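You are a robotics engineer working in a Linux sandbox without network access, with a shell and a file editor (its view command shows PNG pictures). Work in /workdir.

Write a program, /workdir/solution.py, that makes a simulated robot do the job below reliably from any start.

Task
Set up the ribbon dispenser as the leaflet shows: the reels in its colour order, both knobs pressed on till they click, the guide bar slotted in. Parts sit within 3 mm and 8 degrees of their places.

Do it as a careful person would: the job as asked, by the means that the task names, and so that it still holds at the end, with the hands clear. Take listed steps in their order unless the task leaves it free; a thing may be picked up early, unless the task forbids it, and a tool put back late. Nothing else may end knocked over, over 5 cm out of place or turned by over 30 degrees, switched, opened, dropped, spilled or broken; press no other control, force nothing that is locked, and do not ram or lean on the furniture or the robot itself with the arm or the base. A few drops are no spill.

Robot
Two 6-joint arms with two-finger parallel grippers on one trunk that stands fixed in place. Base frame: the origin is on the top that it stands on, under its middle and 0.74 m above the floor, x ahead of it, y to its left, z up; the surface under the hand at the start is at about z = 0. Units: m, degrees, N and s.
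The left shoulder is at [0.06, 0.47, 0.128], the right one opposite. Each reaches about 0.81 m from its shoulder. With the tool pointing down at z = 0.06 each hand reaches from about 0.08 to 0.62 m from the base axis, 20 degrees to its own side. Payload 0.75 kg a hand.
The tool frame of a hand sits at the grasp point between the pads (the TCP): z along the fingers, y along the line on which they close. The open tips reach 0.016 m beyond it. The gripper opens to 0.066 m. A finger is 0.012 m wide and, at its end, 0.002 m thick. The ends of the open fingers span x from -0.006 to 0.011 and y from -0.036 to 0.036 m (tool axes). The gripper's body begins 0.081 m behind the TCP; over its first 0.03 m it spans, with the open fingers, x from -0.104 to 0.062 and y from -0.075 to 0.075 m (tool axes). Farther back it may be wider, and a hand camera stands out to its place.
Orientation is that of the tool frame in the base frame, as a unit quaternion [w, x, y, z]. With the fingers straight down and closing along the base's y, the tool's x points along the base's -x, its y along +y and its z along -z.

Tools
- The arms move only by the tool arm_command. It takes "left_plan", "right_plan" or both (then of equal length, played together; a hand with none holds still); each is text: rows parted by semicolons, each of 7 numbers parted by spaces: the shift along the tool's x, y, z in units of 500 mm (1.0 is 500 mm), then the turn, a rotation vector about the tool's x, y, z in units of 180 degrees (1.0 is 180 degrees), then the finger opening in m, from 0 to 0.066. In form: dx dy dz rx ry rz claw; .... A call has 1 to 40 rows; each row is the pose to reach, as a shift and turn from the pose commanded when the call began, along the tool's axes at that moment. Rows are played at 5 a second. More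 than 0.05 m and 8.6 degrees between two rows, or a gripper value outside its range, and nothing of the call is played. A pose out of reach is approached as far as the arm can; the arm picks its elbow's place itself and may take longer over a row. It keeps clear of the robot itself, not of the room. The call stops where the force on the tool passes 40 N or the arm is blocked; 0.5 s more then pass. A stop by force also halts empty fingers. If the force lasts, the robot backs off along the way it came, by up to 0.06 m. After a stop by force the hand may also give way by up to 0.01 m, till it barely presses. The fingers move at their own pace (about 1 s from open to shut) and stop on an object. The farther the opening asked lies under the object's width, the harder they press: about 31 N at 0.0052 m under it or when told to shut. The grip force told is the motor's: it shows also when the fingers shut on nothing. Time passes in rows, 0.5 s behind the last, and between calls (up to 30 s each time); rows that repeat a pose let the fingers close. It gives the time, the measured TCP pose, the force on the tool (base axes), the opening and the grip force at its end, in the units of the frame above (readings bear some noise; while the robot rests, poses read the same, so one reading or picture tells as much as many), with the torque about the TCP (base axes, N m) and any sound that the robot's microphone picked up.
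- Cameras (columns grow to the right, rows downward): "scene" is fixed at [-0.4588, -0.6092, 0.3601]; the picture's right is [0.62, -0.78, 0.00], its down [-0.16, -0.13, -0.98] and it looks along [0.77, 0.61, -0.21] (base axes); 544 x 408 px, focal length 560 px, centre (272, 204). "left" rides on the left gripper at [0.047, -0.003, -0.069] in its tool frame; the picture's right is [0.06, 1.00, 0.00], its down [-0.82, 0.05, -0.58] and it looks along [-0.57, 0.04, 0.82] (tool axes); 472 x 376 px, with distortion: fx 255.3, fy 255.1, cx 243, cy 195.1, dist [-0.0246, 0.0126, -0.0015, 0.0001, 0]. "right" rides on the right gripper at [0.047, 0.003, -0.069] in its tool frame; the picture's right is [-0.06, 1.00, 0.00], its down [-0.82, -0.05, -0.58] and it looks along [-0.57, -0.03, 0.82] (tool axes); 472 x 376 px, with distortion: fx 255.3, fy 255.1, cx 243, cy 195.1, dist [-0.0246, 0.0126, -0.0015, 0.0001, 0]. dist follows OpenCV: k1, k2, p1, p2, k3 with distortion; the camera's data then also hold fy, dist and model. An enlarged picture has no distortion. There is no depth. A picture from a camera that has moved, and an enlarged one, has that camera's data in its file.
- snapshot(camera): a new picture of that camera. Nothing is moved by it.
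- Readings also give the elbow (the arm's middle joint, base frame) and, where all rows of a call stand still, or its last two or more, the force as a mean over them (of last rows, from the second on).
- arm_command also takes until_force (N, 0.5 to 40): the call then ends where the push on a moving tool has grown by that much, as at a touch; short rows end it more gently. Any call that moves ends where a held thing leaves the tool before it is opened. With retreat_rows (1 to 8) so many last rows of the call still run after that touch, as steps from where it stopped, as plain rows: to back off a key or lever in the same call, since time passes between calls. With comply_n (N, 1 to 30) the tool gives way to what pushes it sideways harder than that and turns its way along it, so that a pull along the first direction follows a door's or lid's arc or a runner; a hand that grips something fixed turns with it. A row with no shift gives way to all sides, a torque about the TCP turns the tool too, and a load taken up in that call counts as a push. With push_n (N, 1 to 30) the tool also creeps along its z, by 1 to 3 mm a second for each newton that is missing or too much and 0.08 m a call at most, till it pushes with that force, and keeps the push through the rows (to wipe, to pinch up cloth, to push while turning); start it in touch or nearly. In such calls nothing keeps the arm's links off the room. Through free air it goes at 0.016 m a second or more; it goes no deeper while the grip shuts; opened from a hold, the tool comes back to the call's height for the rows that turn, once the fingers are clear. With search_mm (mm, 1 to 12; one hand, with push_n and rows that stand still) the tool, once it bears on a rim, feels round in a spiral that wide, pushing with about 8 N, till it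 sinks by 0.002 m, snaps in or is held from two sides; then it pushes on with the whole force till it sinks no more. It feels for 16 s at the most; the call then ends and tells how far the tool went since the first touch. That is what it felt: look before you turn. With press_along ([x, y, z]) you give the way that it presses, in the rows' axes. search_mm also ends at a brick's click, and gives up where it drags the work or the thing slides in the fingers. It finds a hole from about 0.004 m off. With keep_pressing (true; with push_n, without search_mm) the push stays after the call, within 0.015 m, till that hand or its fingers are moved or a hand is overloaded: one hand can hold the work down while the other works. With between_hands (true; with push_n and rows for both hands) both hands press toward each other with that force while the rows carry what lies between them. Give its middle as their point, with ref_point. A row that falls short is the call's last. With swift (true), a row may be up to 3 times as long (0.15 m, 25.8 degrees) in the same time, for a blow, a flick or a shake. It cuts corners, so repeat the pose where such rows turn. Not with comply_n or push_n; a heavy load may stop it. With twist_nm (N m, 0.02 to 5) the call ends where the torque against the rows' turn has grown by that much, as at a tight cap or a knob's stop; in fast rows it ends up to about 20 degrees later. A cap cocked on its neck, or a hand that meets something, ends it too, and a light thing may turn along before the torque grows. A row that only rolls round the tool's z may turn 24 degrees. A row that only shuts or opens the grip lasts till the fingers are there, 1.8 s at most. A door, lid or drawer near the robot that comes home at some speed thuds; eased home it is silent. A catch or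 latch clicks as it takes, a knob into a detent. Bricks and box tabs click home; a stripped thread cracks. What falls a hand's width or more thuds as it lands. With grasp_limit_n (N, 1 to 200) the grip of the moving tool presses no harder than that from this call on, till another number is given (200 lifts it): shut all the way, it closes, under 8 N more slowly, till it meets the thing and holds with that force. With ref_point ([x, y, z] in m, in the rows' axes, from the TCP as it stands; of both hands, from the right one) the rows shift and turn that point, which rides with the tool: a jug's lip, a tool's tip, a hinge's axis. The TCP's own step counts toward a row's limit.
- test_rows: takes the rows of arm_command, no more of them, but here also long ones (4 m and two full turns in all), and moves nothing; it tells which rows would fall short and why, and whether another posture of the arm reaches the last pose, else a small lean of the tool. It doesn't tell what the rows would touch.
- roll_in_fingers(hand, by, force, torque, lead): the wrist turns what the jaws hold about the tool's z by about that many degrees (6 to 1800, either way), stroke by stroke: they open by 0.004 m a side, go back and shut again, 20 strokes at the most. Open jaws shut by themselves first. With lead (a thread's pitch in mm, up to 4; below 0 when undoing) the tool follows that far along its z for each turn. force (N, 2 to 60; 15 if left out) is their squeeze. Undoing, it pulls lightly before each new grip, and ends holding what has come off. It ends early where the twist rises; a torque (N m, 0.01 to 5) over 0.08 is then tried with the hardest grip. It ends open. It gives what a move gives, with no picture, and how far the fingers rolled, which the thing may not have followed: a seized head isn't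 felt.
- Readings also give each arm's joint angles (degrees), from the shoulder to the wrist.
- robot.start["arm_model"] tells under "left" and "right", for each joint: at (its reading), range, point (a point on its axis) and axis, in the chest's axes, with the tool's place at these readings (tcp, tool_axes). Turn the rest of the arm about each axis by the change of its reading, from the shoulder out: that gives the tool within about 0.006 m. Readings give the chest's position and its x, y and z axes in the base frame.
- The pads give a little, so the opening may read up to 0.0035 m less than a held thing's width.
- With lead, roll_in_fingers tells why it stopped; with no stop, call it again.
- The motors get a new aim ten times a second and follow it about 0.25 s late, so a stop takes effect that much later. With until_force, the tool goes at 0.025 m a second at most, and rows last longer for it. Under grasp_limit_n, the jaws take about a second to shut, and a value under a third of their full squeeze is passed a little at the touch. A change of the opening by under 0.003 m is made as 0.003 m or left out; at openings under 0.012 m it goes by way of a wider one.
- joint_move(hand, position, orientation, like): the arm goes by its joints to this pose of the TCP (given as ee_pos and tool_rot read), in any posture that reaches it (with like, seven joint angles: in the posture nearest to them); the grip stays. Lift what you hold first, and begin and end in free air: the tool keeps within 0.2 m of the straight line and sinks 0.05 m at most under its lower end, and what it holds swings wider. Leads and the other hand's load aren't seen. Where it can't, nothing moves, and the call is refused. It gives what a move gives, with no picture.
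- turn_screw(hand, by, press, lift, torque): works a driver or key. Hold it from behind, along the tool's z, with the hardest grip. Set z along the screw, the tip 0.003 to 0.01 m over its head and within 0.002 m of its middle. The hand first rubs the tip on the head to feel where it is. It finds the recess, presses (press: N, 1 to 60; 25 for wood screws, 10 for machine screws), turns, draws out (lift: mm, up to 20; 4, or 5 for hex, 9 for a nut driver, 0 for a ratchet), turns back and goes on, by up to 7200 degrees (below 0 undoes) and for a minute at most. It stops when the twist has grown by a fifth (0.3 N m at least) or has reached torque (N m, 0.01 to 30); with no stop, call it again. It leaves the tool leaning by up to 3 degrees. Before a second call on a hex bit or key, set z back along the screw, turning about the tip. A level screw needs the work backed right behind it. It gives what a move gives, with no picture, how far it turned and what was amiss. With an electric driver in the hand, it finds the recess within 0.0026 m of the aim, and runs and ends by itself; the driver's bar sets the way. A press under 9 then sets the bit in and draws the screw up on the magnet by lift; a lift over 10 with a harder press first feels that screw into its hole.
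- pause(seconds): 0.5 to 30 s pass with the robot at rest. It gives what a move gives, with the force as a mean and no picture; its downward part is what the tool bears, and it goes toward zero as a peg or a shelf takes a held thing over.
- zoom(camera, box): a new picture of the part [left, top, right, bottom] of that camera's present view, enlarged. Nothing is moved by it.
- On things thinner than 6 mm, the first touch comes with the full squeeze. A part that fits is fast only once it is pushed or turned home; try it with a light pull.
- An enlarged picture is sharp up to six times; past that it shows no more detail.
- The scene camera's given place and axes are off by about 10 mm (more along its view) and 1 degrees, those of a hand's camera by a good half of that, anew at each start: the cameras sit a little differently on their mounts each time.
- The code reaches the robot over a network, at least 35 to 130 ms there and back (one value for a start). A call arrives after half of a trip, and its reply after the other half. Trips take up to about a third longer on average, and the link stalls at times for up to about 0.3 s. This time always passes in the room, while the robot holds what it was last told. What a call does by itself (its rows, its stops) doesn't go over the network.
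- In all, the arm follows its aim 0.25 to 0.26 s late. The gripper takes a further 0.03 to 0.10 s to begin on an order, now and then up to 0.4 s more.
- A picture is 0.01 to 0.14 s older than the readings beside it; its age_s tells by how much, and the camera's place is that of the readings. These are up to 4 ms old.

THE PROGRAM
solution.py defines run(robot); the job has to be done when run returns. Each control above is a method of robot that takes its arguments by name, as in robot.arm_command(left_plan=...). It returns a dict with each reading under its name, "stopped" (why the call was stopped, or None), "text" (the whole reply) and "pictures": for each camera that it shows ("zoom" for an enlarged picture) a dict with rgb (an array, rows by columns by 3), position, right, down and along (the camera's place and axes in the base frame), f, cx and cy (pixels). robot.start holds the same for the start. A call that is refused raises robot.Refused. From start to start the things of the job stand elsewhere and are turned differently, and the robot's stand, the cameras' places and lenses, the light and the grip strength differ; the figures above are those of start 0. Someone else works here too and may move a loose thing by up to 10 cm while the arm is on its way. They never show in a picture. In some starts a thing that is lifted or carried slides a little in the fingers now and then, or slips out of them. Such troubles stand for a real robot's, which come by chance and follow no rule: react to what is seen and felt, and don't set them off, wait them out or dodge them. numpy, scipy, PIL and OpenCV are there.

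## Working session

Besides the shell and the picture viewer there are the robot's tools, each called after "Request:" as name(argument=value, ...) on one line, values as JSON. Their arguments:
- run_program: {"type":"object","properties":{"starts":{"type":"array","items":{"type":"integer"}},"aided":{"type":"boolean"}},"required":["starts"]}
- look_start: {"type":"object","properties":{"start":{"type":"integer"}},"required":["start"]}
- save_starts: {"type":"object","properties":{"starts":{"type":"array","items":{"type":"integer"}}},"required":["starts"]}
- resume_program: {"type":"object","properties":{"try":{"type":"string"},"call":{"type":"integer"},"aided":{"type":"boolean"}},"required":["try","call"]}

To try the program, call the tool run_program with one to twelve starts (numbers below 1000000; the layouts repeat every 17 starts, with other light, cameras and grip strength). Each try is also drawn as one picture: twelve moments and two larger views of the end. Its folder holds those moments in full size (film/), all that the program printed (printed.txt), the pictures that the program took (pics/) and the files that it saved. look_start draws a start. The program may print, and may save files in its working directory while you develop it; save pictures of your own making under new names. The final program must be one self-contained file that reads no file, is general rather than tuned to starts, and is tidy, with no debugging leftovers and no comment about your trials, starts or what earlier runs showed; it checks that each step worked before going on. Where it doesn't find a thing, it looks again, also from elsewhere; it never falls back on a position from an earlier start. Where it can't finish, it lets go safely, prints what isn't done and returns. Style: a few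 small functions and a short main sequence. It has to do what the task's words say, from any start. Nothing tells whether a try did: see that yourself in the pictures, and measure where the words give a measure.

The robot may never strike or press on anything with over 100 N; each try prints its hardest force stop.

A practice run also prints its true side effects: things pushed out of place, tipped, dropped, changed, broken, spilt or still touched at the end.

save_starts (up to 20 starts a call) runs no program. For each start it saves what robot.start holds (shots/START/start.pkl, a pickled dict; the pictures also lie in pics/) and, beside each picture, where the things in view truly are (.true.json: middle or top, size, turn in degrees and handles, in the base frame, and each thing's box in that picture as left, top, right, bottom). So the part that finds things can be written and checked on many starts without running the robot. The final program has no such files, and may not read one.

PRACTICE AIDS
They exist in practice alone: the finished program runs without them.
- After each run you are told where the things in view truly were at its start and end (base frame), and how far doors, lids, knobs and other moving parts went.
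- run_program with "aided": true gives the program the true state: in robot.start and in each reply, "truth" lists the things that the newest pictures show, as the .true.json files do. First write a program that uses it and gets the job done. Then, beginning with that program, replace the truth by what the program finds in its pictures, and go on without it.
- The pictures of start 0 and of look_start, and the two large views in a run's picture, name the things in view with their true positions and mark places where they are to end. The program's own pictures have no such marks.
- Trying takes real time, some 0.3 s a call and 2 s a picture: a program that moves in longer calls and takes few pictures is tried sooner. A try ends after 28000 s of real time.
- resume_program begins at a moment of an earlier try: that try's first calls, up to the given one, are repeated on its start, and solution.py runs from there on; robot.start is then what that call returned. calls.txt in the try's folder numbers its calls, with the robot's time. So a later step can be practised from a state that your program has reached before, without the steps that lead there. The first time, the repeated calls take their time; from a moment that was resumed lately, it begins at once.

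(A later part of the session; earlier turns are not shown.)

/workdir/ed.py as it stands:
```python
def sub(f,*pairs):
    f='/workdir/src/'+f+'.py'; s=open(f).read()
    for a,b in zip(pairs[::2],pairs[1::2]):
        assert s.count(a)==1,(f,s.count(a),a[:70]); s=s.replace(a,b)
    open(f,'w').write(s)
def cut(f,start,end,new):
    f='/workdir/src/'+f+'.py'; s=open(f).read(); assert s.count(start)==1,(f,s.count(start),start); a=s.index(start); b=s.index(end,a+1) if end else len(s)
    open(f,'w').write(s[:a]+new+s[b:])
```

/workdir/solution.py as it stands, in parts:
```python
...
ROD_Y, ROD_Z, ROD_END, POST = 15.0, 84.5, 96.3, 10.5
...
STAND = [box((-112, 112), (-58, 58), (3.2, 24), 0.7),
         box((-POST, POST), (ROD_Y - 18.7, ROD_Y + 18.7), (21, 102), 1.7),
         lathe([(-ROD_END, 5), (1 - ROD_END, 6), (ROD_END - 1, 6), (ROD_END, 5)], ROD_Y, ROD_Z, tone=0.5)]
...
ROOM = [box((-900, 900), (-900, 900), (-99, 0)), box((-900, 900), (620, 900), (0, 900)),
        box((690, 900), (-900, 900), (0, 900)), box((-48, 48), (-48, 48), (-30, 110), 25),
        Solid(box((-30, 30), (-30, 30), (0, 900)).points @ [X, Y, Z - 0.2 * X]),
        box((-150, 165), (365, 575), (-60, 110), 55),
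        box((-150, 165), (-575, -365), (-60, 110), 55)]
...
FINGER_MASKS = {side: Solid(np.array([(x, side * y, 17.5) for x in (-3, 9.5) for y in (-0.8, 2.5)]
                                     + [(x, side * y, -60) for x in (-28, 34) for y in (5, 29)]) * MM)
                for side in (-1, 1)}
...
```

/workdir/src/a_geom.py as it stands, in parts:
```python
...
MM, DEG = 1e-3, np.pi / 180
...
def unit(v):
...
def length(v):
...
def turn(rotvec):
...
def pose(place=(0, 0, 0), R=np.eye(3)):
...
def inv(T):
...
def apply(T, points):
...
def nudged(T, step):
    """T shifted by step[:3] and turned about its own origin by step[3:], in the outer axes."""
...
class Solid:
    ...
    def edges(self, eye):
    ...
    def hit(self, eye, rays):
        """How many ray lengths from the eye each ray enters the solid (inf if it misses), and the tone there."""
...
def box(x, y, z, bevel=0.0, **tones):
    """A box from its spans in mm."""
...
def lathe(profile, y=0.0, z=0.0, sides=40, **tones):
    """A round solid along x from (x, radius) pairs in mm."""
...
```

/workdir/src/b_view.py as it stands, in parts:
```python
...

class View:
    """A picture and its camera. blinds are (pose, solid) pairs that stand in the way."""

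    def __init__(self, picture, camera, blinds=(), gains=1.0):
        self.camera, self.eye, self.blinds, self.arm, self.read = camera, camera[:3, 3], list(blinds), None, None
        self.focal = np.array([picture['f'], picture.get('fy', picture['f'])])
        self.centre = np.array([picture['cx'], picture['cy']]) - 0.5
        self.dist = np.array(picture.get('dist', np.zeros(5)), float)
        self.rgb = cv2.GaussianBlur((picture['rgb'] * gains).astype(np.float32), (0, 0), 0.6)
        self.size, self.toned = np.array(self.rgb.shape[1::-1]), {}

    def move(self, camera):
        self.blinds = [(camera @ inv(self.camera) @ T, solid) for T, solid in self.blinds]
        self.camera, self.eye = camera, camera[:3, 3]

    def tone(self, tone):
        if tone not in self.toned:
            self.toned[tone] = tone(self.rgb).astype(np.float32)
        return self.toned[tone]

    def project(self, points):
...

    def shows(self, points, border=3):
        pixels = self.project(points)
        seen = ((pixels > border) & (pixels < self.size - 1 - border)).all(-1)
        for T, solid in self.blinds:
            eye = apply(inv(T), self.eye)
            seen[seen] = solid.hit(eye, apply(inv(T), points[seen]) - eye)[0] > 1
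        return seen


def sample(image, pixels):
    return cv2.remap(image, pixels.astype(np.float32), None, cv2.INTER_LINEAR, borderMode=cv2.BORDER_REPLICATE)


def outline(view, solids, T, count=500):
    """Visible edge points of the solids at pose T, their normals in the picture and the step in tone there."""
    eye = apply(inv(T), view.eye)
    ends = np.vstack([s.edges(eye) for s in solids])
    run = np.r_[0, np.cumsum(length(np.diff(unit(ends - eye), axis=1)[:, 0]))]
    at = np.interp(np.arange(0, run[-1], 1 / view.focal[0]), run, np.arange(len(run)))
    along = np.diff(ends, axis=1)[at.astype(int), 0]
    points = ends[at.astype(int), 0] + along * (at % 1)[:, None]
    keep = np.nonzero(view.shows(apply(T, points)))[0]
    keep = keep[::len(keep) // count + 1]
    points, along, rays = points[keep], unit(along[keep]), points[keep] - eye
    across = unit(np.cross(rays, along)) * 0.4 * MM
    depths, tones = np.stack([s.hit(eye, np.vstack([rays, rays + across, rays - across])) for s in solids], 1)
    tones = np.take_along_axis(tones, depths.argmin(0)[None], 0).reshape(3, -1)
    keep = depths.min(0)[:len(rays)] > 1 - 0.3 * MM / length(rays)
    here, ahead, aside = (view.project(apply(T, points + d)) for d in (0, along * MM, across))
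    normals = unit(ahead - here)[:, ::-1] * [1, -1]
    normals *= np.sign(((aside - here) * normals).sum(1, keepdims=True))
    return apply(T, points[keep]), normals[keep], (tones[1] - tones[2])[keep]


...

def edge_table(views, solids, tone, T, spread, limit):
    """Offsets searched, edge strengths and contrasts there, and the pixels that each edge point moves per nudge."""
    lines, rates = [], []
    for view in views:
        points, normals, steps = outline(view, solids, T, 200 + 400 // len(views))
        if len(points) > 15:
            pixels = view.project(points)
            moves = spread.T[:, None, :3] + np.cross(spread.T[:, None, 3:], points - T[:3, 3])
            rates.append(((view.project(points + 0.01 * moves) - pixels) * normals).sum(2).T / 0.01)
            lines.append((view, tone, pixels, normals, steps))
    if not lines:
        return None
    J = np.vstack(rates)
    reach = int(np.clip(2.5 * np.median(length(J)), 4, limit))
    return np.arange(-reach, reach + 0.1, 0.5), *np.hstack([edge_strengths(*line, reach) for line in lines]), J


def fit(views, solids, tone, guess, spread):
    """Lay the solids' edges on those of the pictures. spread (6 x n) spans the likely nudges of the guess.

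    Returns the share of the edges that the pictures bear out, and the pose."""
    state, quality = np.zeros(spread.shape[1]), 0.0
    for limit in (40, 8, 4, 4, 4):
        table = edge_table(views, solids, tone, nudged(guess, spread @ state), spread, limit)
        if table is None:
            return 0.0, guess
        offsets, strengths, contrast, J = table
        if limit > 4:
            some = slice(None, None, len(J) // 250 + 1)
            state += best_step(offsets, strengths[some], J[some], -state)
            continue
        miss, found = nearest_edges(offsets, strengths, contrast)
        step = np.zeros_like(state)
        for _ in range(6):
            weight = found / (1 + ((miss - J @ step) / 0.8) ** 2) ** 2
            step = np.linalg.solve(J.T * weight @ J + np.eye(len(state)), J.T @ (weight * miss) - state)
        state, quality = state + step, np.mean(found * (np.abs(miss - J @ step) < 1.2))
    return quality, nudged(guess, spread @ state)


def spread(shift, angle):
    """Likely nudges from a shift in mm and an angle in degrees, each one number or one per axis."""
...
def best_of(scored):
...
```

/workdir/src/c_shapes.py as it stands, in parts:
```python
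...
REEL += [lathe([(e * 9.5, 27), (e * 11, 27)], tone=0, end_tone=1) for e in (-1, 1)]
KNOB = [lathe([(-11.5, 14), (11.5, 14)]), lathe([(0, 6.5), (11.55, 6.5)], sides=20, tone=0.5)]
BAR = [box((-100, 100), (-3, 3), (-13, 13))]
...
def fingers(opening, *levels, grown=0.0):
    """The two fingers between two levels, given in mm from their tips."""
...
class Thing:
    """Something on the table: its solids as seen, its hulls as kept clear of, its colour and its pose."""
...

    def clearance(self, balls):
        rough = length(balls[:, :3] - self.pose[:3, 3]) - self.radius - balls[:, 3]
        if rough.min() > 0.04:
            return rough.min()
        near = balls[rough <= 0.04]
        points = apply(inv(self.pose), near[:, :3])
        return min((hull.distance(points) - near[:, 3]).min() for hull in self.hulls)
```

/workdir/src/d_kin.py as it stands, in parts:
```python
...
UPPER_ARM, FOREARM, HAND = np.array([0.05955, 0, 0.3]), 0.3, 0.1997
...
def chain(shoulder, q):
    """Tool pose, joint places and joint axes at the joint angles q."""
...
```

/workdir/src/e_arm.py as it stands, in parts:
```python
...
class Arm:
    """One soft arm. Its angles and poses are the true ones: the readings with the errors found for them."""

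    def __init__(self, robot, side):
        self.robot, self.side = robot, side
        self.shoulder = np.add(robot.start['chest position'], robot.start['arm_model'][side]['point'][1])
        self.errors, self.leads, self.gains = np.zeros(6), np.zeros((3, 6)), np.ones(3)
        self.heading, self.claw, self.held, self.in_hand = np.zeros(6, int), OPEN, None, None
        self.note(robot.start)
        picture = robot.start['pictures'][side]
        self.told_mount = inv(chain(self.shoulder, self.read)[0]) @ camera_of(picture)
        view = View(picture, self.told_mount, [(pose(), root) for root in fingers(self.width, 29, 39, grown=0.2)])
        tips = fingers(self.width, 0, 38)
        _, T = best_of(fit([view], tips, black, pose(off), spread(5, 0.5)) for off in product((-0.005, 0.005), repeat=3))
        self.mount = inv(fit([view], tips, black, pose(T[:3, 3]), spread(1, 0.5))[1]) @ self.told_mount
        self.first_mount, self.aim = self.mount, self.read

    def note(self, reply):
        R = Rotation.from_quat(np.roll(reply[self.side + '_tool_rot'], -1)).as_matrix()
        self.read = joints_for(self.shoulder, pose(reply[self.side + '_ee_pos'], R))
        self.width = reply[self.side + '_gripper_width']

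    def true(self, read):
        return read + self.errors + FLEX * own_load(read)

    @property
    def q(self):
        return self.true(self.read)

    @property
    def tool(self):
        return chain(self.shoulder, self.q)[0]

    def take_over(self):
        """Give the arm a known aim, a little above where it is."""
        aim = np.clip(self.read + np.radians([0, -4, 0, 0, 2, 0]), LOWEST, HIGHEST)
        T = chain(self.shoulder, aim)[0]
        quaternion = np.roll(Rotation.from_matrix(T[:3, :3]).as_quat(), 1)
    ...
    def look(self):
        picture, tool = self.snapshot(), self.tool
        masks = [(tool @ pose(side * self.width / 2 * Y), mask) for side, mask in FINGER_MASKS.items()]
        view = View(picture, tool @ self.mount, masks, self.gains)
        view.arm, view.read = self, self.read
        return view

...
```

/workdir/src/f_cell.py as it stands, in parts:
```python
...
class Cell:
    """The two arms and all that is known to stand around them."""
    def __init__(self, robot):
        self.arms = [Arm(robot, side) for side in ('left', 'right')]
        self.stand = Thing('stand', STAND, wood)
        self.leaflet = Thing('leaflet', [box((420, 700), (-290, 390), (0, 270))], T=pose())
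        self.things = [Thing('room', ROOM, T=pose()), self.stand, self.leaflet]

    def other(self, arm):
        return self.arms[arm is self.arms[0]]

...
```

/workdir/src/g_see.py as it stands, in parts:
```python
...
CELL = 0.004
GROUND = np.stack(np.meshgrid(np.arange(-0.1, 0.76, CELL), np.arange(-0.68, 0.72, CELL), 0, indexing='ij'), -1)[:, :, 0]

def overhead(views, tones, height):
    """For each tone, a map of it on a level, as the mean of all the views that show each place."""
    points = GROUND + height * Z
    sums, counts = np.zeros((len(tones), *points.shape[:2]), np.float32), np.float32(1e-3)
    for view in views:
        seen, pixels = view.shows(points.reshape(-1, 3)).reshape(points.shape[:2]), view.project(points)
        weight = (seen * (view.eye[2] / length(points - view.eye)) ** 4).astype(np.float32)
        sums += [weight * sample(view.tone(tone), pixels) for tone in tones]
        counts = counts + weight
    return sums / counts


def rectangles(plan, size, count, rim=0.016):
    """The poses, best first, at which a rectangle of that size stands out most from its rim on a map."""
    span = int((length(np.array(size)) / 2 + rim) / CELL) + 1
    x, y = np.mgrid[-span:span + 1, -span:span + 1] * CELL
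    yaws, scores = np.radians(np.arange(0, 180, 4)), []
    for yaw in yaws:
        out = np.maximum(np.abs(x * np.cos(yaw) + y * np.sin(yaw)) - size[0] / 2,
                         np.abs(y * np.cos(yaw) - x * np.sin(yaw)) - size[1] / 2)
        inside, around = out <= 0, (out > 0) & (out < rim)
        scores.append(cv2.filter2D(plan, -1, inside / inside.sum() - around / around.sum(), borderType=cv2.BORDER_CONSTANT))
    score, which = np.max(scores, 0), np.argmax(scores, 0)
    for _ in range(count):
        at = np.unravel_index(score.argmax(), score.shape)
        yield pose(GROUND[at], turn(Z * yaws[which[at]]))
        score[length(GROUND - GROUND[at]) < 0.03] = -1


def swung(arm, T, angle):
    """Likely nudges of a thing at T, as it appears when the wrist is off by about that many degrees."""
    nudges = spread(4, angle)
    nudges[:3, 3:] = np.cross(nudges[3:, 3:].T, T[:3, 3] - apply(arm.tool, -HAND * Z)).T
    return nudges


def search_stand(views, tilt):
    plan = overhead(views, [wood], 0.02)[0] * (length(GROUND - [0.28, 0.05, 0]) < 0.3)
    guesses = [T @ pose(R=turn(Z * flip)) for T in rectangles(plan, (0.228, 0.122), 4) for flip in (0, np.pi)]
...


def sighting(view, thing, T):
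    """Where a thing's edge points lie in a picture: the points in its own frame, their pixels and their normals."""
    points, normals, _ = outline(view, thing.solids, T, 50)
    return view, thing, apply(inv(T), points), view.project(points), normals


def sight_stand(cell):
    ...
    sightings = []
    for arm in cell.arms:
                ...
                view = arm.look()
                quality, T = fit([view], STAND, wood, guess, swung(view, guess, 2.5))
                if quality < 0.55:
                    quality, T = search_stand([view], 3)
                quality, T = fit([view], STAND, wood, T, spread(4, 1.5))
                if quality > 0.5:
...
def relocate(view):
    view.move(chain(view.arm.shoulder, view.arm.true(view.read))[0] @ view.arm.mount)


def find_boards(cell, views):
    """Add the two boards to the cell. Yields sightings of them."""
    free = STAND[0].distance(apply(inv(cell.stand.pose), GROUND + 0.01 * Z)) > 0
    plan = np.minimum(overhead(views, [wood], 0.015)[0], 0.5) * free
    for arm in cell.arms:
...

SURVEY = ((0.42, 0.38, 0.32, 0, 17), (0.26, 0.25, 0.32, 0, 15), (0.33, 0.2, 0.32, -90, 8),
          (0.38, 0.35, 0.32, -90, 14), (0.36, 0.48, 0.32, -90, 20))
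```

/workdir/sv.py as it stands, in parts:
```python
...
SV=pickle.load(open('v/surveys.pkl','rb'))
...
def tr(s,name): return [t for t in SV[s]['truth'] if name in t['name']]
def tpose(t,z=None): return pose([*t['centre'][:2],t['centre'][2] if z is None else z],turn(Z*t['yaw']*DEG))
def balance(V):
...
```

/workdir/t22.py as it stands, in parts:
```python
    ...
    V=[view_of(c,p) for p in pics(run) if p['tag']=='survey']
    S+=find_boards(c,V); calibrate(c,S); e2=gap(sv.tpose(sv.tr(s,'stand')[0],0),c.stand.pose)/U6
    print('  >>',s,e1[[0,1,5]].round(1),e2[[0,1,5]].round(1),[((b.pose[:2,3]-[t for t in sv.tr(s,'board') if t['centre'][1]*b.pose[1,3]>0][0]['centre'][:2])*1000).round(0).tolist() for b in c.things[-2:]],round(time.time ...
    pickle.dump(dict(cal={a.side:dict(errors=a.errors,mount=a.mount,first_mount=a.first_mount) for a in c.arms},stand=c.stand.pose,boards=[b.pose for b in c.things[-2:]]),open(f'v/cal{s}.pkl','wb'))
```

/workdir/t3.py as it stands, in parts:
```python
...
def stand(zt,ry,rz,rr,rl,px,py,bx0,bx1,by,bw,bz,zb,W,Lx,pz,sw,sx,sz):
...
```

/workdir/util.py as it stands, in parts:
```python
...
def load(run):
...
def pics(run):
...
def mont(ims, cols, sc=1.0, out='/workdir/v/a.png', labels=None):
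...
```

```bash
cd /workdir && cat > /tmp/e.py <<'E'
from ed import *
sub('g_see','def swung(arm, T, angle):','def swung(view, T, angle):','apply(arm.tool, -HAND * Z)).T','apply(view.camera @ inv(view.arm.mount), -HAND * Z)).T')
E
PYTHONPATH=. python /tmp/e.py
(python t22.py 0 1 2 3 4 5 6 7 8 > /tmp/a & python t22.py 9 10 11 12 13 14 15 16 > /tmp/b; wait; cat /tmp/a /tmp/b | sed 's/calibration \([0-9]* [0-9.]*\).*/\1/' | paste - - -)
```

```text
12 0.12	24 0.32	  >> 0 [0.9 4.7 0.7] [-3.8  4.3  0.8] [[-9.0, 3.0], [-2.0, 4.0]] 3.7
12 0.08	25 0.16	  >> 1 [4.5 1.4 0.9] [2.  1.2 0.7] [[-0.0, 1.0], [1.0, 1.0]] 3.8
12 0.13	18 0.34	  >> 2 [ 4.3  3.5 -0.3] [ 4.2  3.7 -0.1] [[3.0, 5.0], [293.0, 206.0]] 3.7
12 0.1	25 0.11	  >> 3 [-0.9 -2.5 -0.8] [-0.6 -1.8 -0.6] [[1.0, -2.0], [-2.0, -2.0]] 4.2
12 0.11	18 0.13	  >> 4 [0.8 1.3 0.2] [0.8 1.5 0.1] [[-0.0, 1.0], [302.0, 220.0]] 3.3
12 0.12	18 0.13	  >> 5 [-1.8 -2.4 -0.8] [-3.  -2.2 -0.4] [[-5.0, -2.0], [307.0, 182.0]] 3.4
12 0.09	25 0.12	  >> 6 [-1.1  2.4  0.6] [-4.5  2.7  0.6] [[-7.0, 3.0], [-4.0, 3.0]] 3.8
12 0.09	12 0.09	  >> 7 [4.3 0.7 0.3] [4.3 0.7 0.3] [[297.0, -202.0], [285.0, 164.0]] 3.2
12 0.08	23 0.25	  >> 8 [1.3 0.8 0. ] [0.8 1.1 0.3] [[0.0, 1.0], [1.0, 0.0]] 3.3
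12 0.11	22 0.14	  >> 9 [-0.2  0.3 -0.4] [-2.9 -0.1 -0.6] [[-1.0, -1.0], [-8.0, -1.0]] 4.2
11 0.1	24 0.1	  >> 10 [ 4.2 -1.5 -0.3] [ 2.2 -1.8 -0.4] [[4.0, -2.0], [-0.0, -2.0]] 3.6
11 0.12	24 0.13	  >> 11 [6.5 0.5 0.1] [ 4.4 -0.5 -0.6] [[6.0, -1.0], [2.0, -1.0]] 4.6
11 0.11	23 0.11	  >> 12 [ 2.3 -1.5 -0.5] [ 0.1 -1.5 -0.7] [[2.0, -2.0], [-4.0, -2.0]] 3.6
12 0.13	24 0.15	  >> 13 [-4.4  3.2  0.7] [-6.2  3.1  0.6] [[-9.0, 4.0], [-4.0, 3.0]] 3.9
11 0.16	23 0.18	  >> 14 [11.9  1.7  0.4] [6.8 1.6 0.6] [[0.0, 2.0], [11.0, 3.0]] 4.3
11 0.09	21 0.1	  >> 15 [ 2.2 -2.2 -0.7] [ 1.9 -2.3 -0.7] [[5.0, -3.0], [-2.0, -4.0]] 3.7
11 0.1	25 0.09	  >> 16 [ 7.7 -0.7 -0.4] [ 6.1 -1.1 -0.2] [[8.0, -0.0], [4.0, -1.0]] 3.6
```

```bash
cd /workdir && cat > /tmp/e.py <<'E'
from ed import *
sub('g_see','def find_boards','''def balance(arm, views):
    """Set a camera's colour gains so that the commonest colour, the table's, comes out as its bluish grey."""
    points, views = GROUND[::3, ::3].reshape(-1, 3), [view for view in views if view.arm is arm]
    logs = np.log(5 + np.vstack([sample(view.rgb, view.project(points)[None])[0, view.shows(points)] for view in views]))
    counts = cv2.GaussianBlur(np.histogram2d(*(logs[:, ::2] - logs[:, 1:2]).T, 100, [(-0.5, 0.5)] * 2)[0], (0, 0), 1.5)
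    red, blue = np.array(np.unravel_index(counts.argmax(), counts.shape)) / 100 - 0.495
    gains = np.exp([-0.07 - red, 0, 0.04 - blue], dtype=np.float32)
    arm.gains = arm.gains * gains
    for view in views:
        view.rgb *= gains


def find_boards''','np.minimum(overhead(views, [wood], 0.015)[0], 0.5) * free','np.minimum(overhead(views, [wood], 0.015)[0], 0.7) ** 2 * free')
E
PYTHONPATH=. python /tmp/e.py; sed -i 's/    S+=find_boards/    [balance(a,V) for a in c.arms]; S+=find_boards/; s/first_mount=a.first_mount/first_mount=a.first_mount,gains=a.gains/' t22.py
(python t22.py 0 1 2 3 4 5 6 7 8 > /tmp/a & python t22.py 9 10 11 12 13 14 15 16 > /tmp/b; wait; cat /tmp/a /tmp/b | sed 's/calibration \([0-9]* [0-9.]*\).*/\1/' | paste - - -)
```

```text
12 0.12	24 0.32	  >> 0 [0.9 4.7 0.7] [-3.9  4.3  0.8] [[-9.0, 3.0], [-2.0, 4.0]] 3.5
12 0.08	24 0.18	  >> 1 [4.5 1.4 0.9] [1.9 1.  0.7] [[-0.0, 1.0], [1.0, 1.0]] 3.6
12 0.13	25 0.33	  >> 2 [ 4.3  3.5 -0.3] [5.8 3.9 0.2] [[4.0, 6.0], [10.0, 3.0]] 3.9
12 0.1	25 0.12	  >> 3 [-0.9 -2.5 -0.8] [-0.5 -1.8 -0.6] [[1.0, -1.0], [-2.0, -2.0]] 4.2
12 0.11	24 0.15	  >> 4 [0.8 1.3 0.2] [-0.8  1.2 -0.1] [[-1.0, 1.0], [-1.0, 1.0]] 3.4
12 0.12	23 0.17	  >> 5 [-1.8 -2.4 -0.8] [-6.1 -2.5 -0.7] [[-6.0, -3.0], [-10.0, -3.0]] 3.5
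12 0.09	24 0.13	  >> 6 [-1.1  2.4  0.6] [-4.5  2.7  0.6] [[-7.0, 3.0], [-4.0, 3.0]] 3.6
12 0.09	22 0.08	  >> 7 [4.3 0.7 0.3] [3.5 0.2 0.4] [[4.0, 1.0], [4.0, -0.0]] 3.6
12 0.08	23 0.25	  >> 8 [1.3 0.8 0. ] [0.7 1.  0.3] [[0.0, 1.0], [1.0, 0.0]] 3.6
12 0.11	22 0.14	  >> 9 [-0.2  0.3 -0.4] [-3.  -0.1 -0.6] [[-1.0, -1.0], [-8.0, -1.0]] 4.1
11 0.1	24 0.1	  >> 10 [ 4.2 -1.5 -0.3] [ 2.3 -1.7 -0.4] [[4.0, -2.0], [-0.0, -2.0]] 3.5
11 0.12	24 0.13	  >> 11 [6.5 0.5 0.1] [ 4.4 -0.5 -0.6] [[6.0, -1.0], [2.0, -1.0]] 4.2
11 0.11	22 0.11	  >> 12 [ 2.3 -1.5 -0.5] [ 0.2 -1.4 -0.7] [[2.0, -2.0], [-4.0, -2.0]] 3.6
12 0.13	24 0.15	  >> 13 [-4.4  3.2  0.7] [-6.2  3.2  0.6] [[-9.0, 4.0], [-4.0, 3.0]] 3.8
11 0.16	23 0.18	  >> 14 [11.9  1.7  0.4] [6.9 1.6 0.6] [[0.0, 2.0], [11.0, 3.0]] 4.2
11 0.09	21 0.1	  >> 15 [ 2.2 -2.2 -0.7] [ 1.9 -2.3 -0.7] [[5.0, -3.0], [-2.0, -4.0]] 3.5
11 0.1	25 0.09	  >> 16 [ 7.7 -0.7 -0.4] [ 6.1 -1.  -0.2] [[8.0, -0.0], [4.0, -1.0]] 3.6
```

```bash
cd /workdir && cp -r src old/src_c3 && cat > /tmp/e.py <<'E'
from ed import *
cut('b_view','class View:','        self.focal','''class View:
    """A picture and its camera. masks are things that ride with the camera, things those that stand around."""

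    def __init__(self, picture, camera, masks, things=(), gains=1.0):
        self.camera, self.masks, self.things, self.arm, self.read = camera, masks, things, None, None
''')
cut('b_view','    def move(self','    def tone','''    @property
    def eye(self):
        return self.camera[:3, 3]

''')
cut('b_view','    def shows(','def sample','''    def shows(self, points, but=None):
        pixels = self.project(points)
        seen = ((pixels > 3) & (pixels < self.size - 4)).all(-1)
        for mask in self.masks:
            seen[seen] = ~mask.hides(0 * X, apply(inv(self.camera), points[seen]))
        for thing in self.things:
            if thing.tone and thing.pose is not None and thing is not but:
                seen[seen] = ~thing.hides(self.eye, points[seen])
        return seen


''')
sub('b_view','def outline(view, solids, T, count=500):','def outline(view, thing, T, count=500):','points of the solids at','points of a thing at',
'[s.edges(eye) for s in solids]','[solid.edges(eye) for solid in thing.solids]','view.shows(apply(T, points))','view.shows(apply(T, points), thing)',
'rays - across])) for s in solids], 1)','rays - across])) for s in thing.solids], 1)',
'def edge_table(views, solids, tone, T,','def edge_table(views, thing, T,','outline(view, solids, T, 200','outline(view, thing, T, 200','lines.append((view, tone,','lines.append((view, thing.tone,',
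'def fit(views, solids, tone, guess','def fit(views, thing, guess',"the solids' edges","a thing's edges",'edge_table(views, solids, tone, nudged','edge_table(views, thing, nudged')
sub('c_shapes','''    def clearance(self, balls):''','''    def hides(self, eye, points):
        eye, rays = apply(inv(self.pose), eye), (points - eye) @ self.pose[:3, :3]
        hidden = length(np.cross(unit(rays), eye)) < self.radius
        hidden[hidden] = np.any([hull.hit(eye, rays[hidden])[0] < 1 for hull in self.hulls], 0)
        return hidden

    def clearance(self, balls):''','''KNOB = [''','''REEL_HULL = lathe([(-11, 27), (11, 27)], sides=24)
KNOB = [''')
sub('e_arm','def __init__(self, robot, side):','def __init__(self, robot, side, things):','self.robot, self.side = robot, side','self.robot, self.side, self.things = robot, side, things')
cut('e_arm','        view = View(picture, self.told_mount','        self.first_mount','''        roots = Thing('fingers', fingers(self.width, 29, 39, grown=0.2), T=inv(self.told_mount))
        views, tips = [View(picture, self.told_mount, [roots])], Thing('fingers', fingers(self.width, 0, 38), black)
        _, T = best_of(fit(views, tips, pose(off), spread(5, 0.5)) for off in product((-0.005, 0.005), repeat=3))
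        self.mount = inv(fit(views, tips, pose(T[:3, 3]), spread(1, 0.5))[1]) @ self.told_mount
''')
cut('e_arm','        picture, tool = self.snapshot()','        view.arm, view.read','''        picture = self.snapshot()
        if self.held:
            self.held.pose = self.tool @ self.in_hand
        masks = [Thing('finger', [mask], T=inv(self.mount) @ pose(side * self.width / 2 * Y))
                 for side, mask in FINGER_MASKS.items()]
        view = View(picture, self.tool @ self.mount, masks, self.things, self.gains)
''')
cut('f_cell','        self.arms = [Arm','    def other','''        self.room, self.stand = Thing('room', ROOM, T=pose()), Thing('stand', STAND, wood)
        self.leaflet = Thing('leaflet', LEAFLET, wood, [LEAFLET_HULL])
        self.unseen = Thing('unseen space', [box((420, 700), (-290, 390), (0, 270))], T=pose())
        self.reels = [Thing(name + ' reel', REEL, tone, [REEL_HULL]) for name, tone in COLOURS.items()]
        self.knobs, self.bar = [Thing('knob', KNOB, brown, KNOB[:1]) for _ in range(2)], Thing('guide bar', BAR, brown)
        self.things = [self.room, self.unseen, self.stand, self.leaflet, *self.reels, *self.knobs, self.bar]
        self.arms = [Arm(robot, side, self.things) for side in ('left', 'right')]

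''')
cut('g_see','def overhead','def rectangles','''def overhead(views, thing, height):
    """A map of a thing's colour on a level, as the mean of all the views that show each place."""
    points = GROUND + height * Z
    tones = np.array([sample(view.tone(thing.tone), view.project(points)) for view in views])
    some, plan = tones.max(0) > 0.3, np.zeros(points.shape[:2], np.float32)
    weights = np.array([view.shows(points[some], thing) * (view.eye[2] / length(points[some] - view.eye)) ** 4
                        for view in views])
    plan[some] = (weights * tones[:, some]).sum(0) / (weights.sum(0) + 0.2)
    return plan


''')
cut('g_see','def search_stand','def sighting','''def search_stand(views, stand, tilt):
    plan = overhead(views, stand, 0.02) * (length(GROUND - [0.28, 0.05, 0]) < 0.3)
    guesses = [T @ pose(R=turn(Z * flip)) for T in rectangles(plan, (0.228, 0.122), 4) for flip in (0, np.pi)]
    return best_of(fit(views, stand, T, spread((6, 6, 3 * tilt), (tilt, tilt, 2))) for T in guesses)


''')
sub('g_see','fit([view], STAND, wood, guess,','fit([view], cell.stand, guess,','search_stand([view], 3)','search_stand([view], cell.stand, 3)','fit([view], STAND, wood, T,','fit([view], cell.stand, T,','outline(view, thing.solids, T, 50)','outline(view, thing, T, 50)',
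'view.move(chain(view.arm.shoulder, view.arm.true(view.read))[0] @ view.arm.mount)','view.camera = chain(view.arm.shoulder, view.arm.true(view.read))[0] @ view.arm.mount')
cut('g_see','def find_boards','SURVEY =','''def find_board(cell, arm, views):
    """Add the board on an arm's side to the cell. Returns sightings of it."""
    board, own = Thing('board', BOARD, wood), [view for view in views if view.arm is arm]
    guesses = rectangles(np.minimum(overhead(own, board, 0.015), 0.7) ** 2, (0.27, 0.22), 4)
    quality, T = best_of(fit(own, board, T, spread((10, 10, 2), (0.5, 0.5, 2))) for T in guesses)
    if quality < 0.25:
        return []
    board.pose = T
    cell.things.append(board)
    fits = [fit([view], board, T, swung(view, T, 1)) for view in views]
    return [sighting(view, board, seen) for view, (quality, seen) in zip(views, fits) if quality > 0.6]


def find_leaflet(views, leaflet):
    guesses = [pose((x, y, 0)) for x in np.arange(0.38, 0.6, 0.04) for y in np.arange(-0.08, 0.2, 0.08)]
    _, T = best_of(fit(views, leaflet, T, spread((20, 25, 2), (0.3, 0.3, 3))) for T in guesses)
    return best_of(fit(views, leaflet, nudged(T, np.r_[off, 0]), spread(5, 0.5))
                   for off in product((-0.01, 0.01), repeat=2))


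def blobs(views, part, size, count):
    """Places, best first, where a patch of a part's colour and about that size stands out."""
    heights = (0.013, 0.028, 0.043, ROD_Z * MM)
    plans = [overhead(views, part, height) for height in heights]
    scores = np.array([cv2.GaussianBlur(plan, (0, 0), 0.3 * size / CELL) - 0.7 * cv2.GaussianBlur(plan, (0, 0), size / CELL)
                       for plan in plans])
    for _ in range(count):
        level, *at = np.unravel_index(scores.argmax(), scores.shape)
        if scores.max() > 0.1:
            yield GROUND[*at] + heights[level] * Z
        scores[:, length(GROUND - GROUND[*at]) < 0.6 * size] = 0


def filled(views, part, T):
    """How much of a part's outline at the pose T is filled with its colour."""
    points = apply(T, np.vstack([part.hulls[0].points * share for share in (0.2, 0.4, 0.6, 0.8)]))
    tones = [sample(view.tone(part.tone), view.project(points)[None])[0, view.shows(points, part)] for view in views]
    return np.concatenate(tones).sum() / (sum(map(len, tones)) + 3)


def weigh(views, part, guess, nudges):
    """Fit a part in the nearest views. Returns how well its edges and its colour agree with them, and its pose."""
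    views = [view for view in views if view.shows(apply(guess, part.hulls[0].points), part).any()]
    views = sorted(views, key=lambda view: length(view.eye - guess[:3, 3]))[:4]
    quality, T = fit(views, part, guess, nudges)
    return quality and quality * filled(views, part, T), T


def search(views, part):
    """Look for a part everywhere, however it lies."""
    if part.solids is BAR:
        lying = product(((0.028, 0), (0.013, 0), (0.02, 90), (0.003, 90)))
        guesses = [pose(height * Z) @ T @ pose(R=turn(X * roll * DEG)) for (height, roll), in lying
                   for T in rectangles(overhead(views, part, height), (0.2, 0.016), 1)]
        return best_of(weigh(views, part, T, spread(6, 2)) for T in guesses)
    axes = [(yaw, 0) for yaw in range(0, 180, 30)] + [(yaw, 50) for yaw in range(0, 360, 60)] + [(0, 90)]
    guesses = [pose(place, turn(Z * yaw * DEG) @ turn(Y * -rise * DEG))
               for place in blobs(views, part, 1.5 * part.radius, 3) for yaw, rise in axes]
    _, T = best_of(weigh(views, part, T, spread(5, 12)) for T in guesses)
    return (0, None) if T is None else weigh(views, part, T, spread(2, 5))


''')
sub('b_view','200 + 400 // len(views)','200 + 400 // len(views)')
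E
PYTHONPATH=. python /tmp/e.py
cat > sc.py <<'E'
from dv import *
import sv
def draw(view, thing, T=None, im=None, sc=1):
    if im is None: im=cv2.resize(np.clip(view.rgb,0,255).astype(np.uint8),None,fx=sc,fy=sc,interpolation=cv2.INTER_CUBIC)
    if thing is None: return im
    if T is None: T=thing.pose
    if T is None: return im
    P,N,S=outline(view,thing,T)
    for u,s in zip(view.project(P),S):
        cv2.circle(im,tuple(np.rint(((u+.5)*sc-.5)*16).astype(int)),8,(0,255,0) if abs(s)>.9 else (255,0,255),-1,cv2.LINE_AA,4)
    return im
def crop(v,thing,T,sc=4,r=35):
    im=draw(v,thing,T,sc=sc); u=(v.project(T[:3,3])+.5)*sc
    return cv2.getRectSubPix(im,(2*r*sc,2*r*sc),(float(int(u[0]))+.5,float(int(u[1]))+.5))
class Replay:
    def __init__(s,run): s.L=load(run); s.start=s.L[0][2]
    def snapshot(s,camera): return dict(pictures={camera:s.p})
def view_of(c,p):
    a=c.arms[p['cam']=='right']; a.note(p['read']); a.robot.p=p; return a.look()
def scene(s,tags=('survey',)):
    run=(8 if s in (0,5,6,7,8,9) else 9,s); c=Cell(Replay(run)); d=pickle.load(open(f'/workdir/v/cal{s}.pkl','rb'))
    for a in c.arms:
        for k,v in d['cal'][a.side].items(): setattr(a,k,v)
    c.stand.pose=d['stand']; c.things+=[Thing('board',BOARD,wood,T=T) for T in d['boards']]; c.unseen.pose=None
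    V=[view_of(c,p) for p in pics(run) if p['tag'] in tags and not p['zoom']]
    A=c.stand.pose@inv(sv.tpose(sv.tr(s,'stand')[0],0))
    c.truth=[dict(t,at=apply(A,t['centre'])) for t in sv.SV[s]['truth']]
    return c,V
E
cat > t23.py <<'E'
from sc import *
import time,sys
for s in map(int,sys.argv[1:]):
    c,V=scene(s); t0=time.time()
    q,c.leaflet.pose=find_leaflet(V,c.leaflet); t=[t for t in c.truth if 'leaflet' in t['name']][0]
    print(s,'L %.2f %d'%(q,1000*length(apply(c.leaflet.pose,[0.095,0,0.133])-t['at'])),end=' '); ims=[]
    for p in c.reels+[c.bar]+c.knobs:
        q,p.pose=search(V,p)
        if p.pose is None: print('| NONE',end=''); ims.append(np.zeros((9,9,3),np.uint8)); continue
        t=min([t for t in c.truth if t['name'].split()[-1]==p.name.split()[-1]],key=lambda t:length(t['at']-p.pose[:3,3]))
        tilt=abs(np.arcsin(p.pose[2,0]))/DEG-(t['tilt'] if 'knob' not in p.name else 0)
        print('| %s %.2f %2d %3d'%(p.name[:2],q,1000*length(t['at']-p.pose[:3,3]),tilt),end='')
        v=min([v for v in V if v.shows(p.pose[None,:3,3],p)[0]] or V,key=lambda v:length(v.eye-p.pose[:3,3])); ims.append(crop(v,p,p.pose,*((3,33) if p is not c.bar else (1,99))))
    print(' t',round(time.time()-t0),flush=True)
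    pickle.dump(([t.pose for t in c.things],ims),open(f'v/found{s}.pkl','wb'))
E
(python t23.py 0 1 2 3 4 5 6 7 8 > /tmp/a & python t23.py 9 10 11 12 13 14 15 16 > /tmp/b; wait; cat /tmp/a /tmp/b)
```

```text
0 L 0.54 2 | re 0.60  1   0| ye 0.57  1   0| gr 0.44  2   0| bl 0.56  3  -4| pu 0.60  2   0| pi 0.54  0   0| gu 0.24  2   0| kn 0.53  4  22| kn 0.51  1   8 t 38
1 L 0.45 3 | re 0.41  2   1| ye 0.51  5   0| gr 0.30  1   0| bl 0.59  4   0| pu 0.63  2  -1| pi 0.55  1  -3| gu 0.49  5   0| kn 0.57  5  14| kn 0.51  3   3 t 39
2 L 0.39 4 | re 0.56  2   0| ye 0.60  3   0| gr 0.54  2  -3| bl 0.55  4  -2| pu 0.58  2   1| pi 0.59  2   1| gu 0.27  3   0| kn 0.42  2  10| kn 0.24  2   0 t 37
3 L 0.55 3 | re 0.76  2  -3| ye 0.61  4 -25| gr 0.39  2   0| bl 0.55  3 -32| pu 0.63  2 -10| pi 0.57  1   0| gu 0.49  2   0| kn 0.60  3   8| kn 0.54  2   0 t 37
4 L 0.51 1 | re 0.56  2   0| ye 0.55  2   0| gr 0.59  1  -1| bl 0.58  0  -3| pu 0.62  1  -6| pi 0.65  2  -3| gu 0.38  1   0| kn 0.40  2   0| kn 0.27  0   6 t 36
5 L 0.40 4 | re 0.36  3   0| ye 0.52  2   3| gr 0.36  2   0| bl 0.41  1  -4| pu 0.27  2   5| pi 0.37  2   1| gu 0.41  3   0| kn 0.50  2   4| kn 0.41  1   5 t 40
6 L 0.54 2 | re 0.52  2   0| ye 0.54  2 -11| gr 0.41  1   2| bl 0.56  2 -11| pu 0.34  2 -66| pi 0.58  1   0| gu 0.44  2   0| kn 0.51  3   1| kn 0.00  4  81 t 37
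7 L 0.40 2 | re 0.53  4   1| ye 0.47  2   1| gr 0.43  3   2| bl 0.39  3 -39| pu 0.50  2   1| pi 0.42  2   1| gu 0.24  2   0| kn 0.39  4  17| kn 0.38  2   8 t 36
8 L 0.48 4 | re 0.44 16   2| ye 0.53  3   0| gr 0.41 12   1| bl 0.58  1  -1| pu 0.54  3 -40| pi 0.50  2   0| gu 0.36  1   0| kn 0.51  5   7| kn 0.00  4   9 t 33
9 L 0.57 2 | re 0.45  1   2| ye 0.49  1   1| gr 0.46  1   1| bl 0.31  1   1| pu 0.54  2   0| pi 0.59  1   0| gu 0.47  2   0| kn 0.62  2  13| kn 0.53  2   2 t 40
10 L 0.57 3 | re 0.42  1   1| ye 0.40  1   0| gr 0.56  0 -11| bl 0.46  1   0| pu 0.55  1   0| pi 0.63  1  -7| gu 0.43  1   0| kn 0.56  1   6| kn 0.52  2   7 t 38
11 L 0.36 3 | re 0.46  2   1| ye 0.62  3  -2| gr 0.36  3   0| bl 0.56  7  -5| pu 0.38  2   0| pi 0.54  2  -1| gu 0.29  0   0| kn 0.48  1   6| kn 0.37  2  10 t 36
12 L 0.49 1 | re 0.58  0 -10| ye 0.66  1   0| gr 0.42  0 -11| bl 0.52  0   0| pu 0.62  1   1| pi 0.59  1 -16| gu 0.53  2   0| kn 0.59  2   5| kn 0.55  2   2 t 37
13 L 0.55 1 | re 0.50  2 -31| ye 0.59  1 -29| gr 0.35  2   2| bl 0.54  2  -8| pu 0.69  2  -4| pi 0.51  1   1| gu 0.42  1   0| kn 0.59  0   5| kn 0.49  2   0 t 37
14 L 0.55 3 | re 0.60  5  -1| ye 0.58  2   0| gr 0.33  3   0| bl 0.54  3 -76| pu 0.55  3   0| pi 0.54  2   0| gu 0.22  3   0| kn 0.57  3   8| kn 0.39  1  16 t 39
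15 L 0.54 3 | re 0.53  1  -6| ye 0.59  1  -2| gr 0.39  4   2| bl 0.46  3 -41| pu 0.55  1   1| pi 0.55  1   0| gu 0.48  1   0| kn 0.51  1   0| kn 0.54  1   3 t 37
16 L 0.45 2 | re 0.61  0  -2| ye 0.60  1   0| gr 0.65  0   0| bl 0.50  1   0| pu 0.40  1   1| pi 0.59  0   0| gu 0.54  2   0| kn 0.53  4  17| kn 0.50  1   8 t 37
```

```bash
cd /workdir && python - <<'E'
from sc import *
ims=[]
for s in (0,5,6,7,8,14): ims+=pickle.load(open(f'v/found{s}.pkl','rb'))[1]
mont(ims,9,1)
for s in (6,8): print([(t['name'],t['centre']) for t in sv.SV[s]['truth'] if 'knob' in t['name'] or t['name']=='ribbon reel'])
E
```

```text
[('ribbon reel', [0.325, 0.481, 0.042]), ('ribbon reel', [0.472, -0.28, 0.042]), ('ribbon reel', [0.332, 0.247, 0.042]), ('ribbon reel', [0.356, -0.234, 0.042]), ('ribbon reel', [0.427, 0.409, 0.042]), ('ribbon reel', [0.367, -0.319, 0.042]), ('end knob', [0.331, 0.286, 0.029]), ('end knob', [0.344, -0.194, 0.029])]
[('ribbon reel', [0.344, 0.483, 0.042]), ('ribbon reel', [0.259, -0.223, 0.042]), ('ribbon reel', [0.383, 0.395, 0.042]), ('ribbon reel', [0.432, -0.305, 0.011]), ('ribbon reel', [0.262, 0.478, 0.042]), ('ribbon reel', [0.541, -0.255, 0.027]), ('end knob', [0.24, 0.295, 0.029]), ('end knob', [0.26, -0.163, 0.029])]
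```

View /workdir/v/a.png

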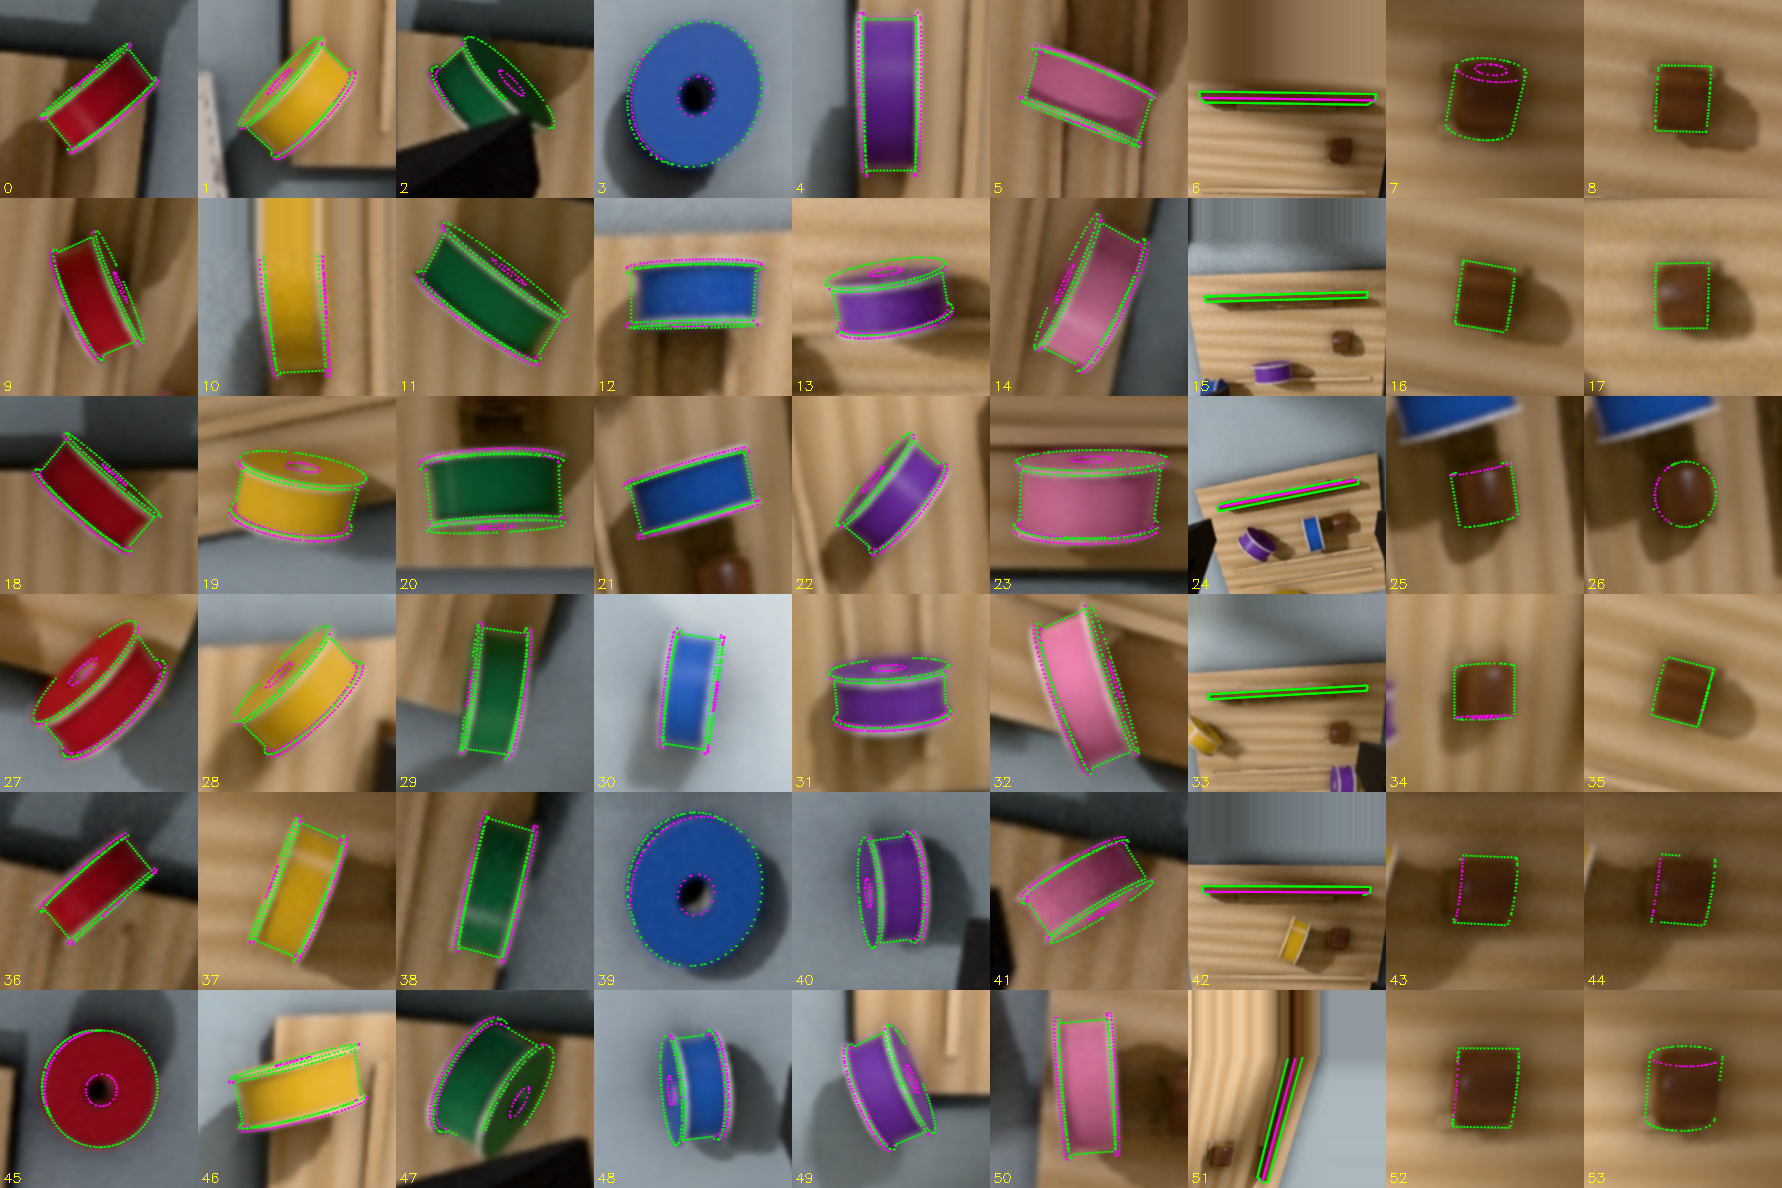

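```bash
cd /workdir && cat > t24.py <<'E'
from sc import *
ims=[]
for s in (6,8,2,4,9,14):
    c,V=scene(s)
    for t in [t for t in c.truth if 'knob' in t['name']]:
        W=sorted([v for v in V if v.shows(t['at'][None])[0]],key=lambda v:length(v.eye-t['at']))[:2]
        for v in W:
            u=v.project(t['at']); P=cv2.getRectSubPix(v.rgb,(61,61),(float(int(u[0])),float(int(u[1]))))
            H=cv2.cvtColor(P,cv2.COLOR_RGB2HSV); print(s,np.median(H[25:36,25:36].reshape(-1,3),0).round(2),np.median(P[25:36,25:36].reshape(-1,3),0).round(0),np.median(H[:8].reshape(-1,3),0).round(2))
            ims+=[(P*1.5).clip(0,255).astype(np.uint8),cv2.applyColorMap(((H[...,0]-20)*16).clip(0,255).astype(np.uint8),cv2.COLORMAP_JET)[...,::-1]]
mont(ims,8,3)
E
python t24.py
```

```text
6 [27.88  0.88 62.48] [62. 33.  7.] [ 33.13   0.42 146.19]
6 [27.94  0.88 61.65] [62. 33.  7.] [ 33.08   0.45 140.43]
6 [25.29  0.79 71.52] [72. 40. 15.] [216.76   0.56 134.77]
6 [24.04  0.7  86.65] [87. 52. 26.] [ 33.2    0.43 163.06]
8 [25.81  0.82 76.52] [77. 42. 14.] [ 32.62   0.43 162.72]
8 [26.4   0.85 60.37] [60. 31.  9.] [ 32.13   0.41 153.72]
8 [23.68  0.79 61.02] [61. 33. 13.] [ 33.42   0.56 108.17]
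8 [25.05  0.82 60.1 ] [60. 32. 11.] [34.64  0.68 80.88]
2 [28.92  0.85 74.13] [74. 42. 11.] [ 33.44   0.4  159.27]
2 [29.2   0.85 72.18] [72. 40. 11.] [ 34.18   0.49 144.75]
2 [26.4   0.74 85.13] [85. 50. 23.] [ 33.43   0.42 173.96]
2 [26.66  0.75 87.65] [88. 51. 21.] [ 33.74   0.42 158.69]
4 [28.76  0.82 76.22] [76. 44. 14.] [ 33.92   0.47 152.65]
4 [28.5   0.81 84.64] [85. 49. 16.] [ 33.16   0.4  177.89]
4 [25.52  0.72 76.94] [77. 45. 21.] [ 33.26   0.42 142.25]
4 [25.57  0.72 85.14] [85. 51. 23.] [ 33.09   0.41 171.31]
9 [25.62  0.75 87.2 ] [87. 49. 22.] [ 32.45   0.4  182.35]
9 [25.33  0.74 96.41] [96. 55. 25.] [ 32.57   0.39 197.52]
9 [ 22.73   0.61 125.39] [125.  79.  48.] [ 32.55   0.37 238.43]
9 [ 23.17   0.63 126.74] [127.  79.  48.] [ 32.93   0.38 230.34]
14 [23.42  0.73 72.05] [72. 41. 20.] [ 33.41   0.51 129.14]
14 [23.17  0.7  84.37] [84. 50. 25.] [ 32.57   0.42 195.52]
14 [25.96  0.81 71.11] [71. 38. 13.] [ 31.89   0.39 166.91]
14 [27.36  0.87 60.81] [61. 32.  8.] [ 31.45   0.41 158.45]
```

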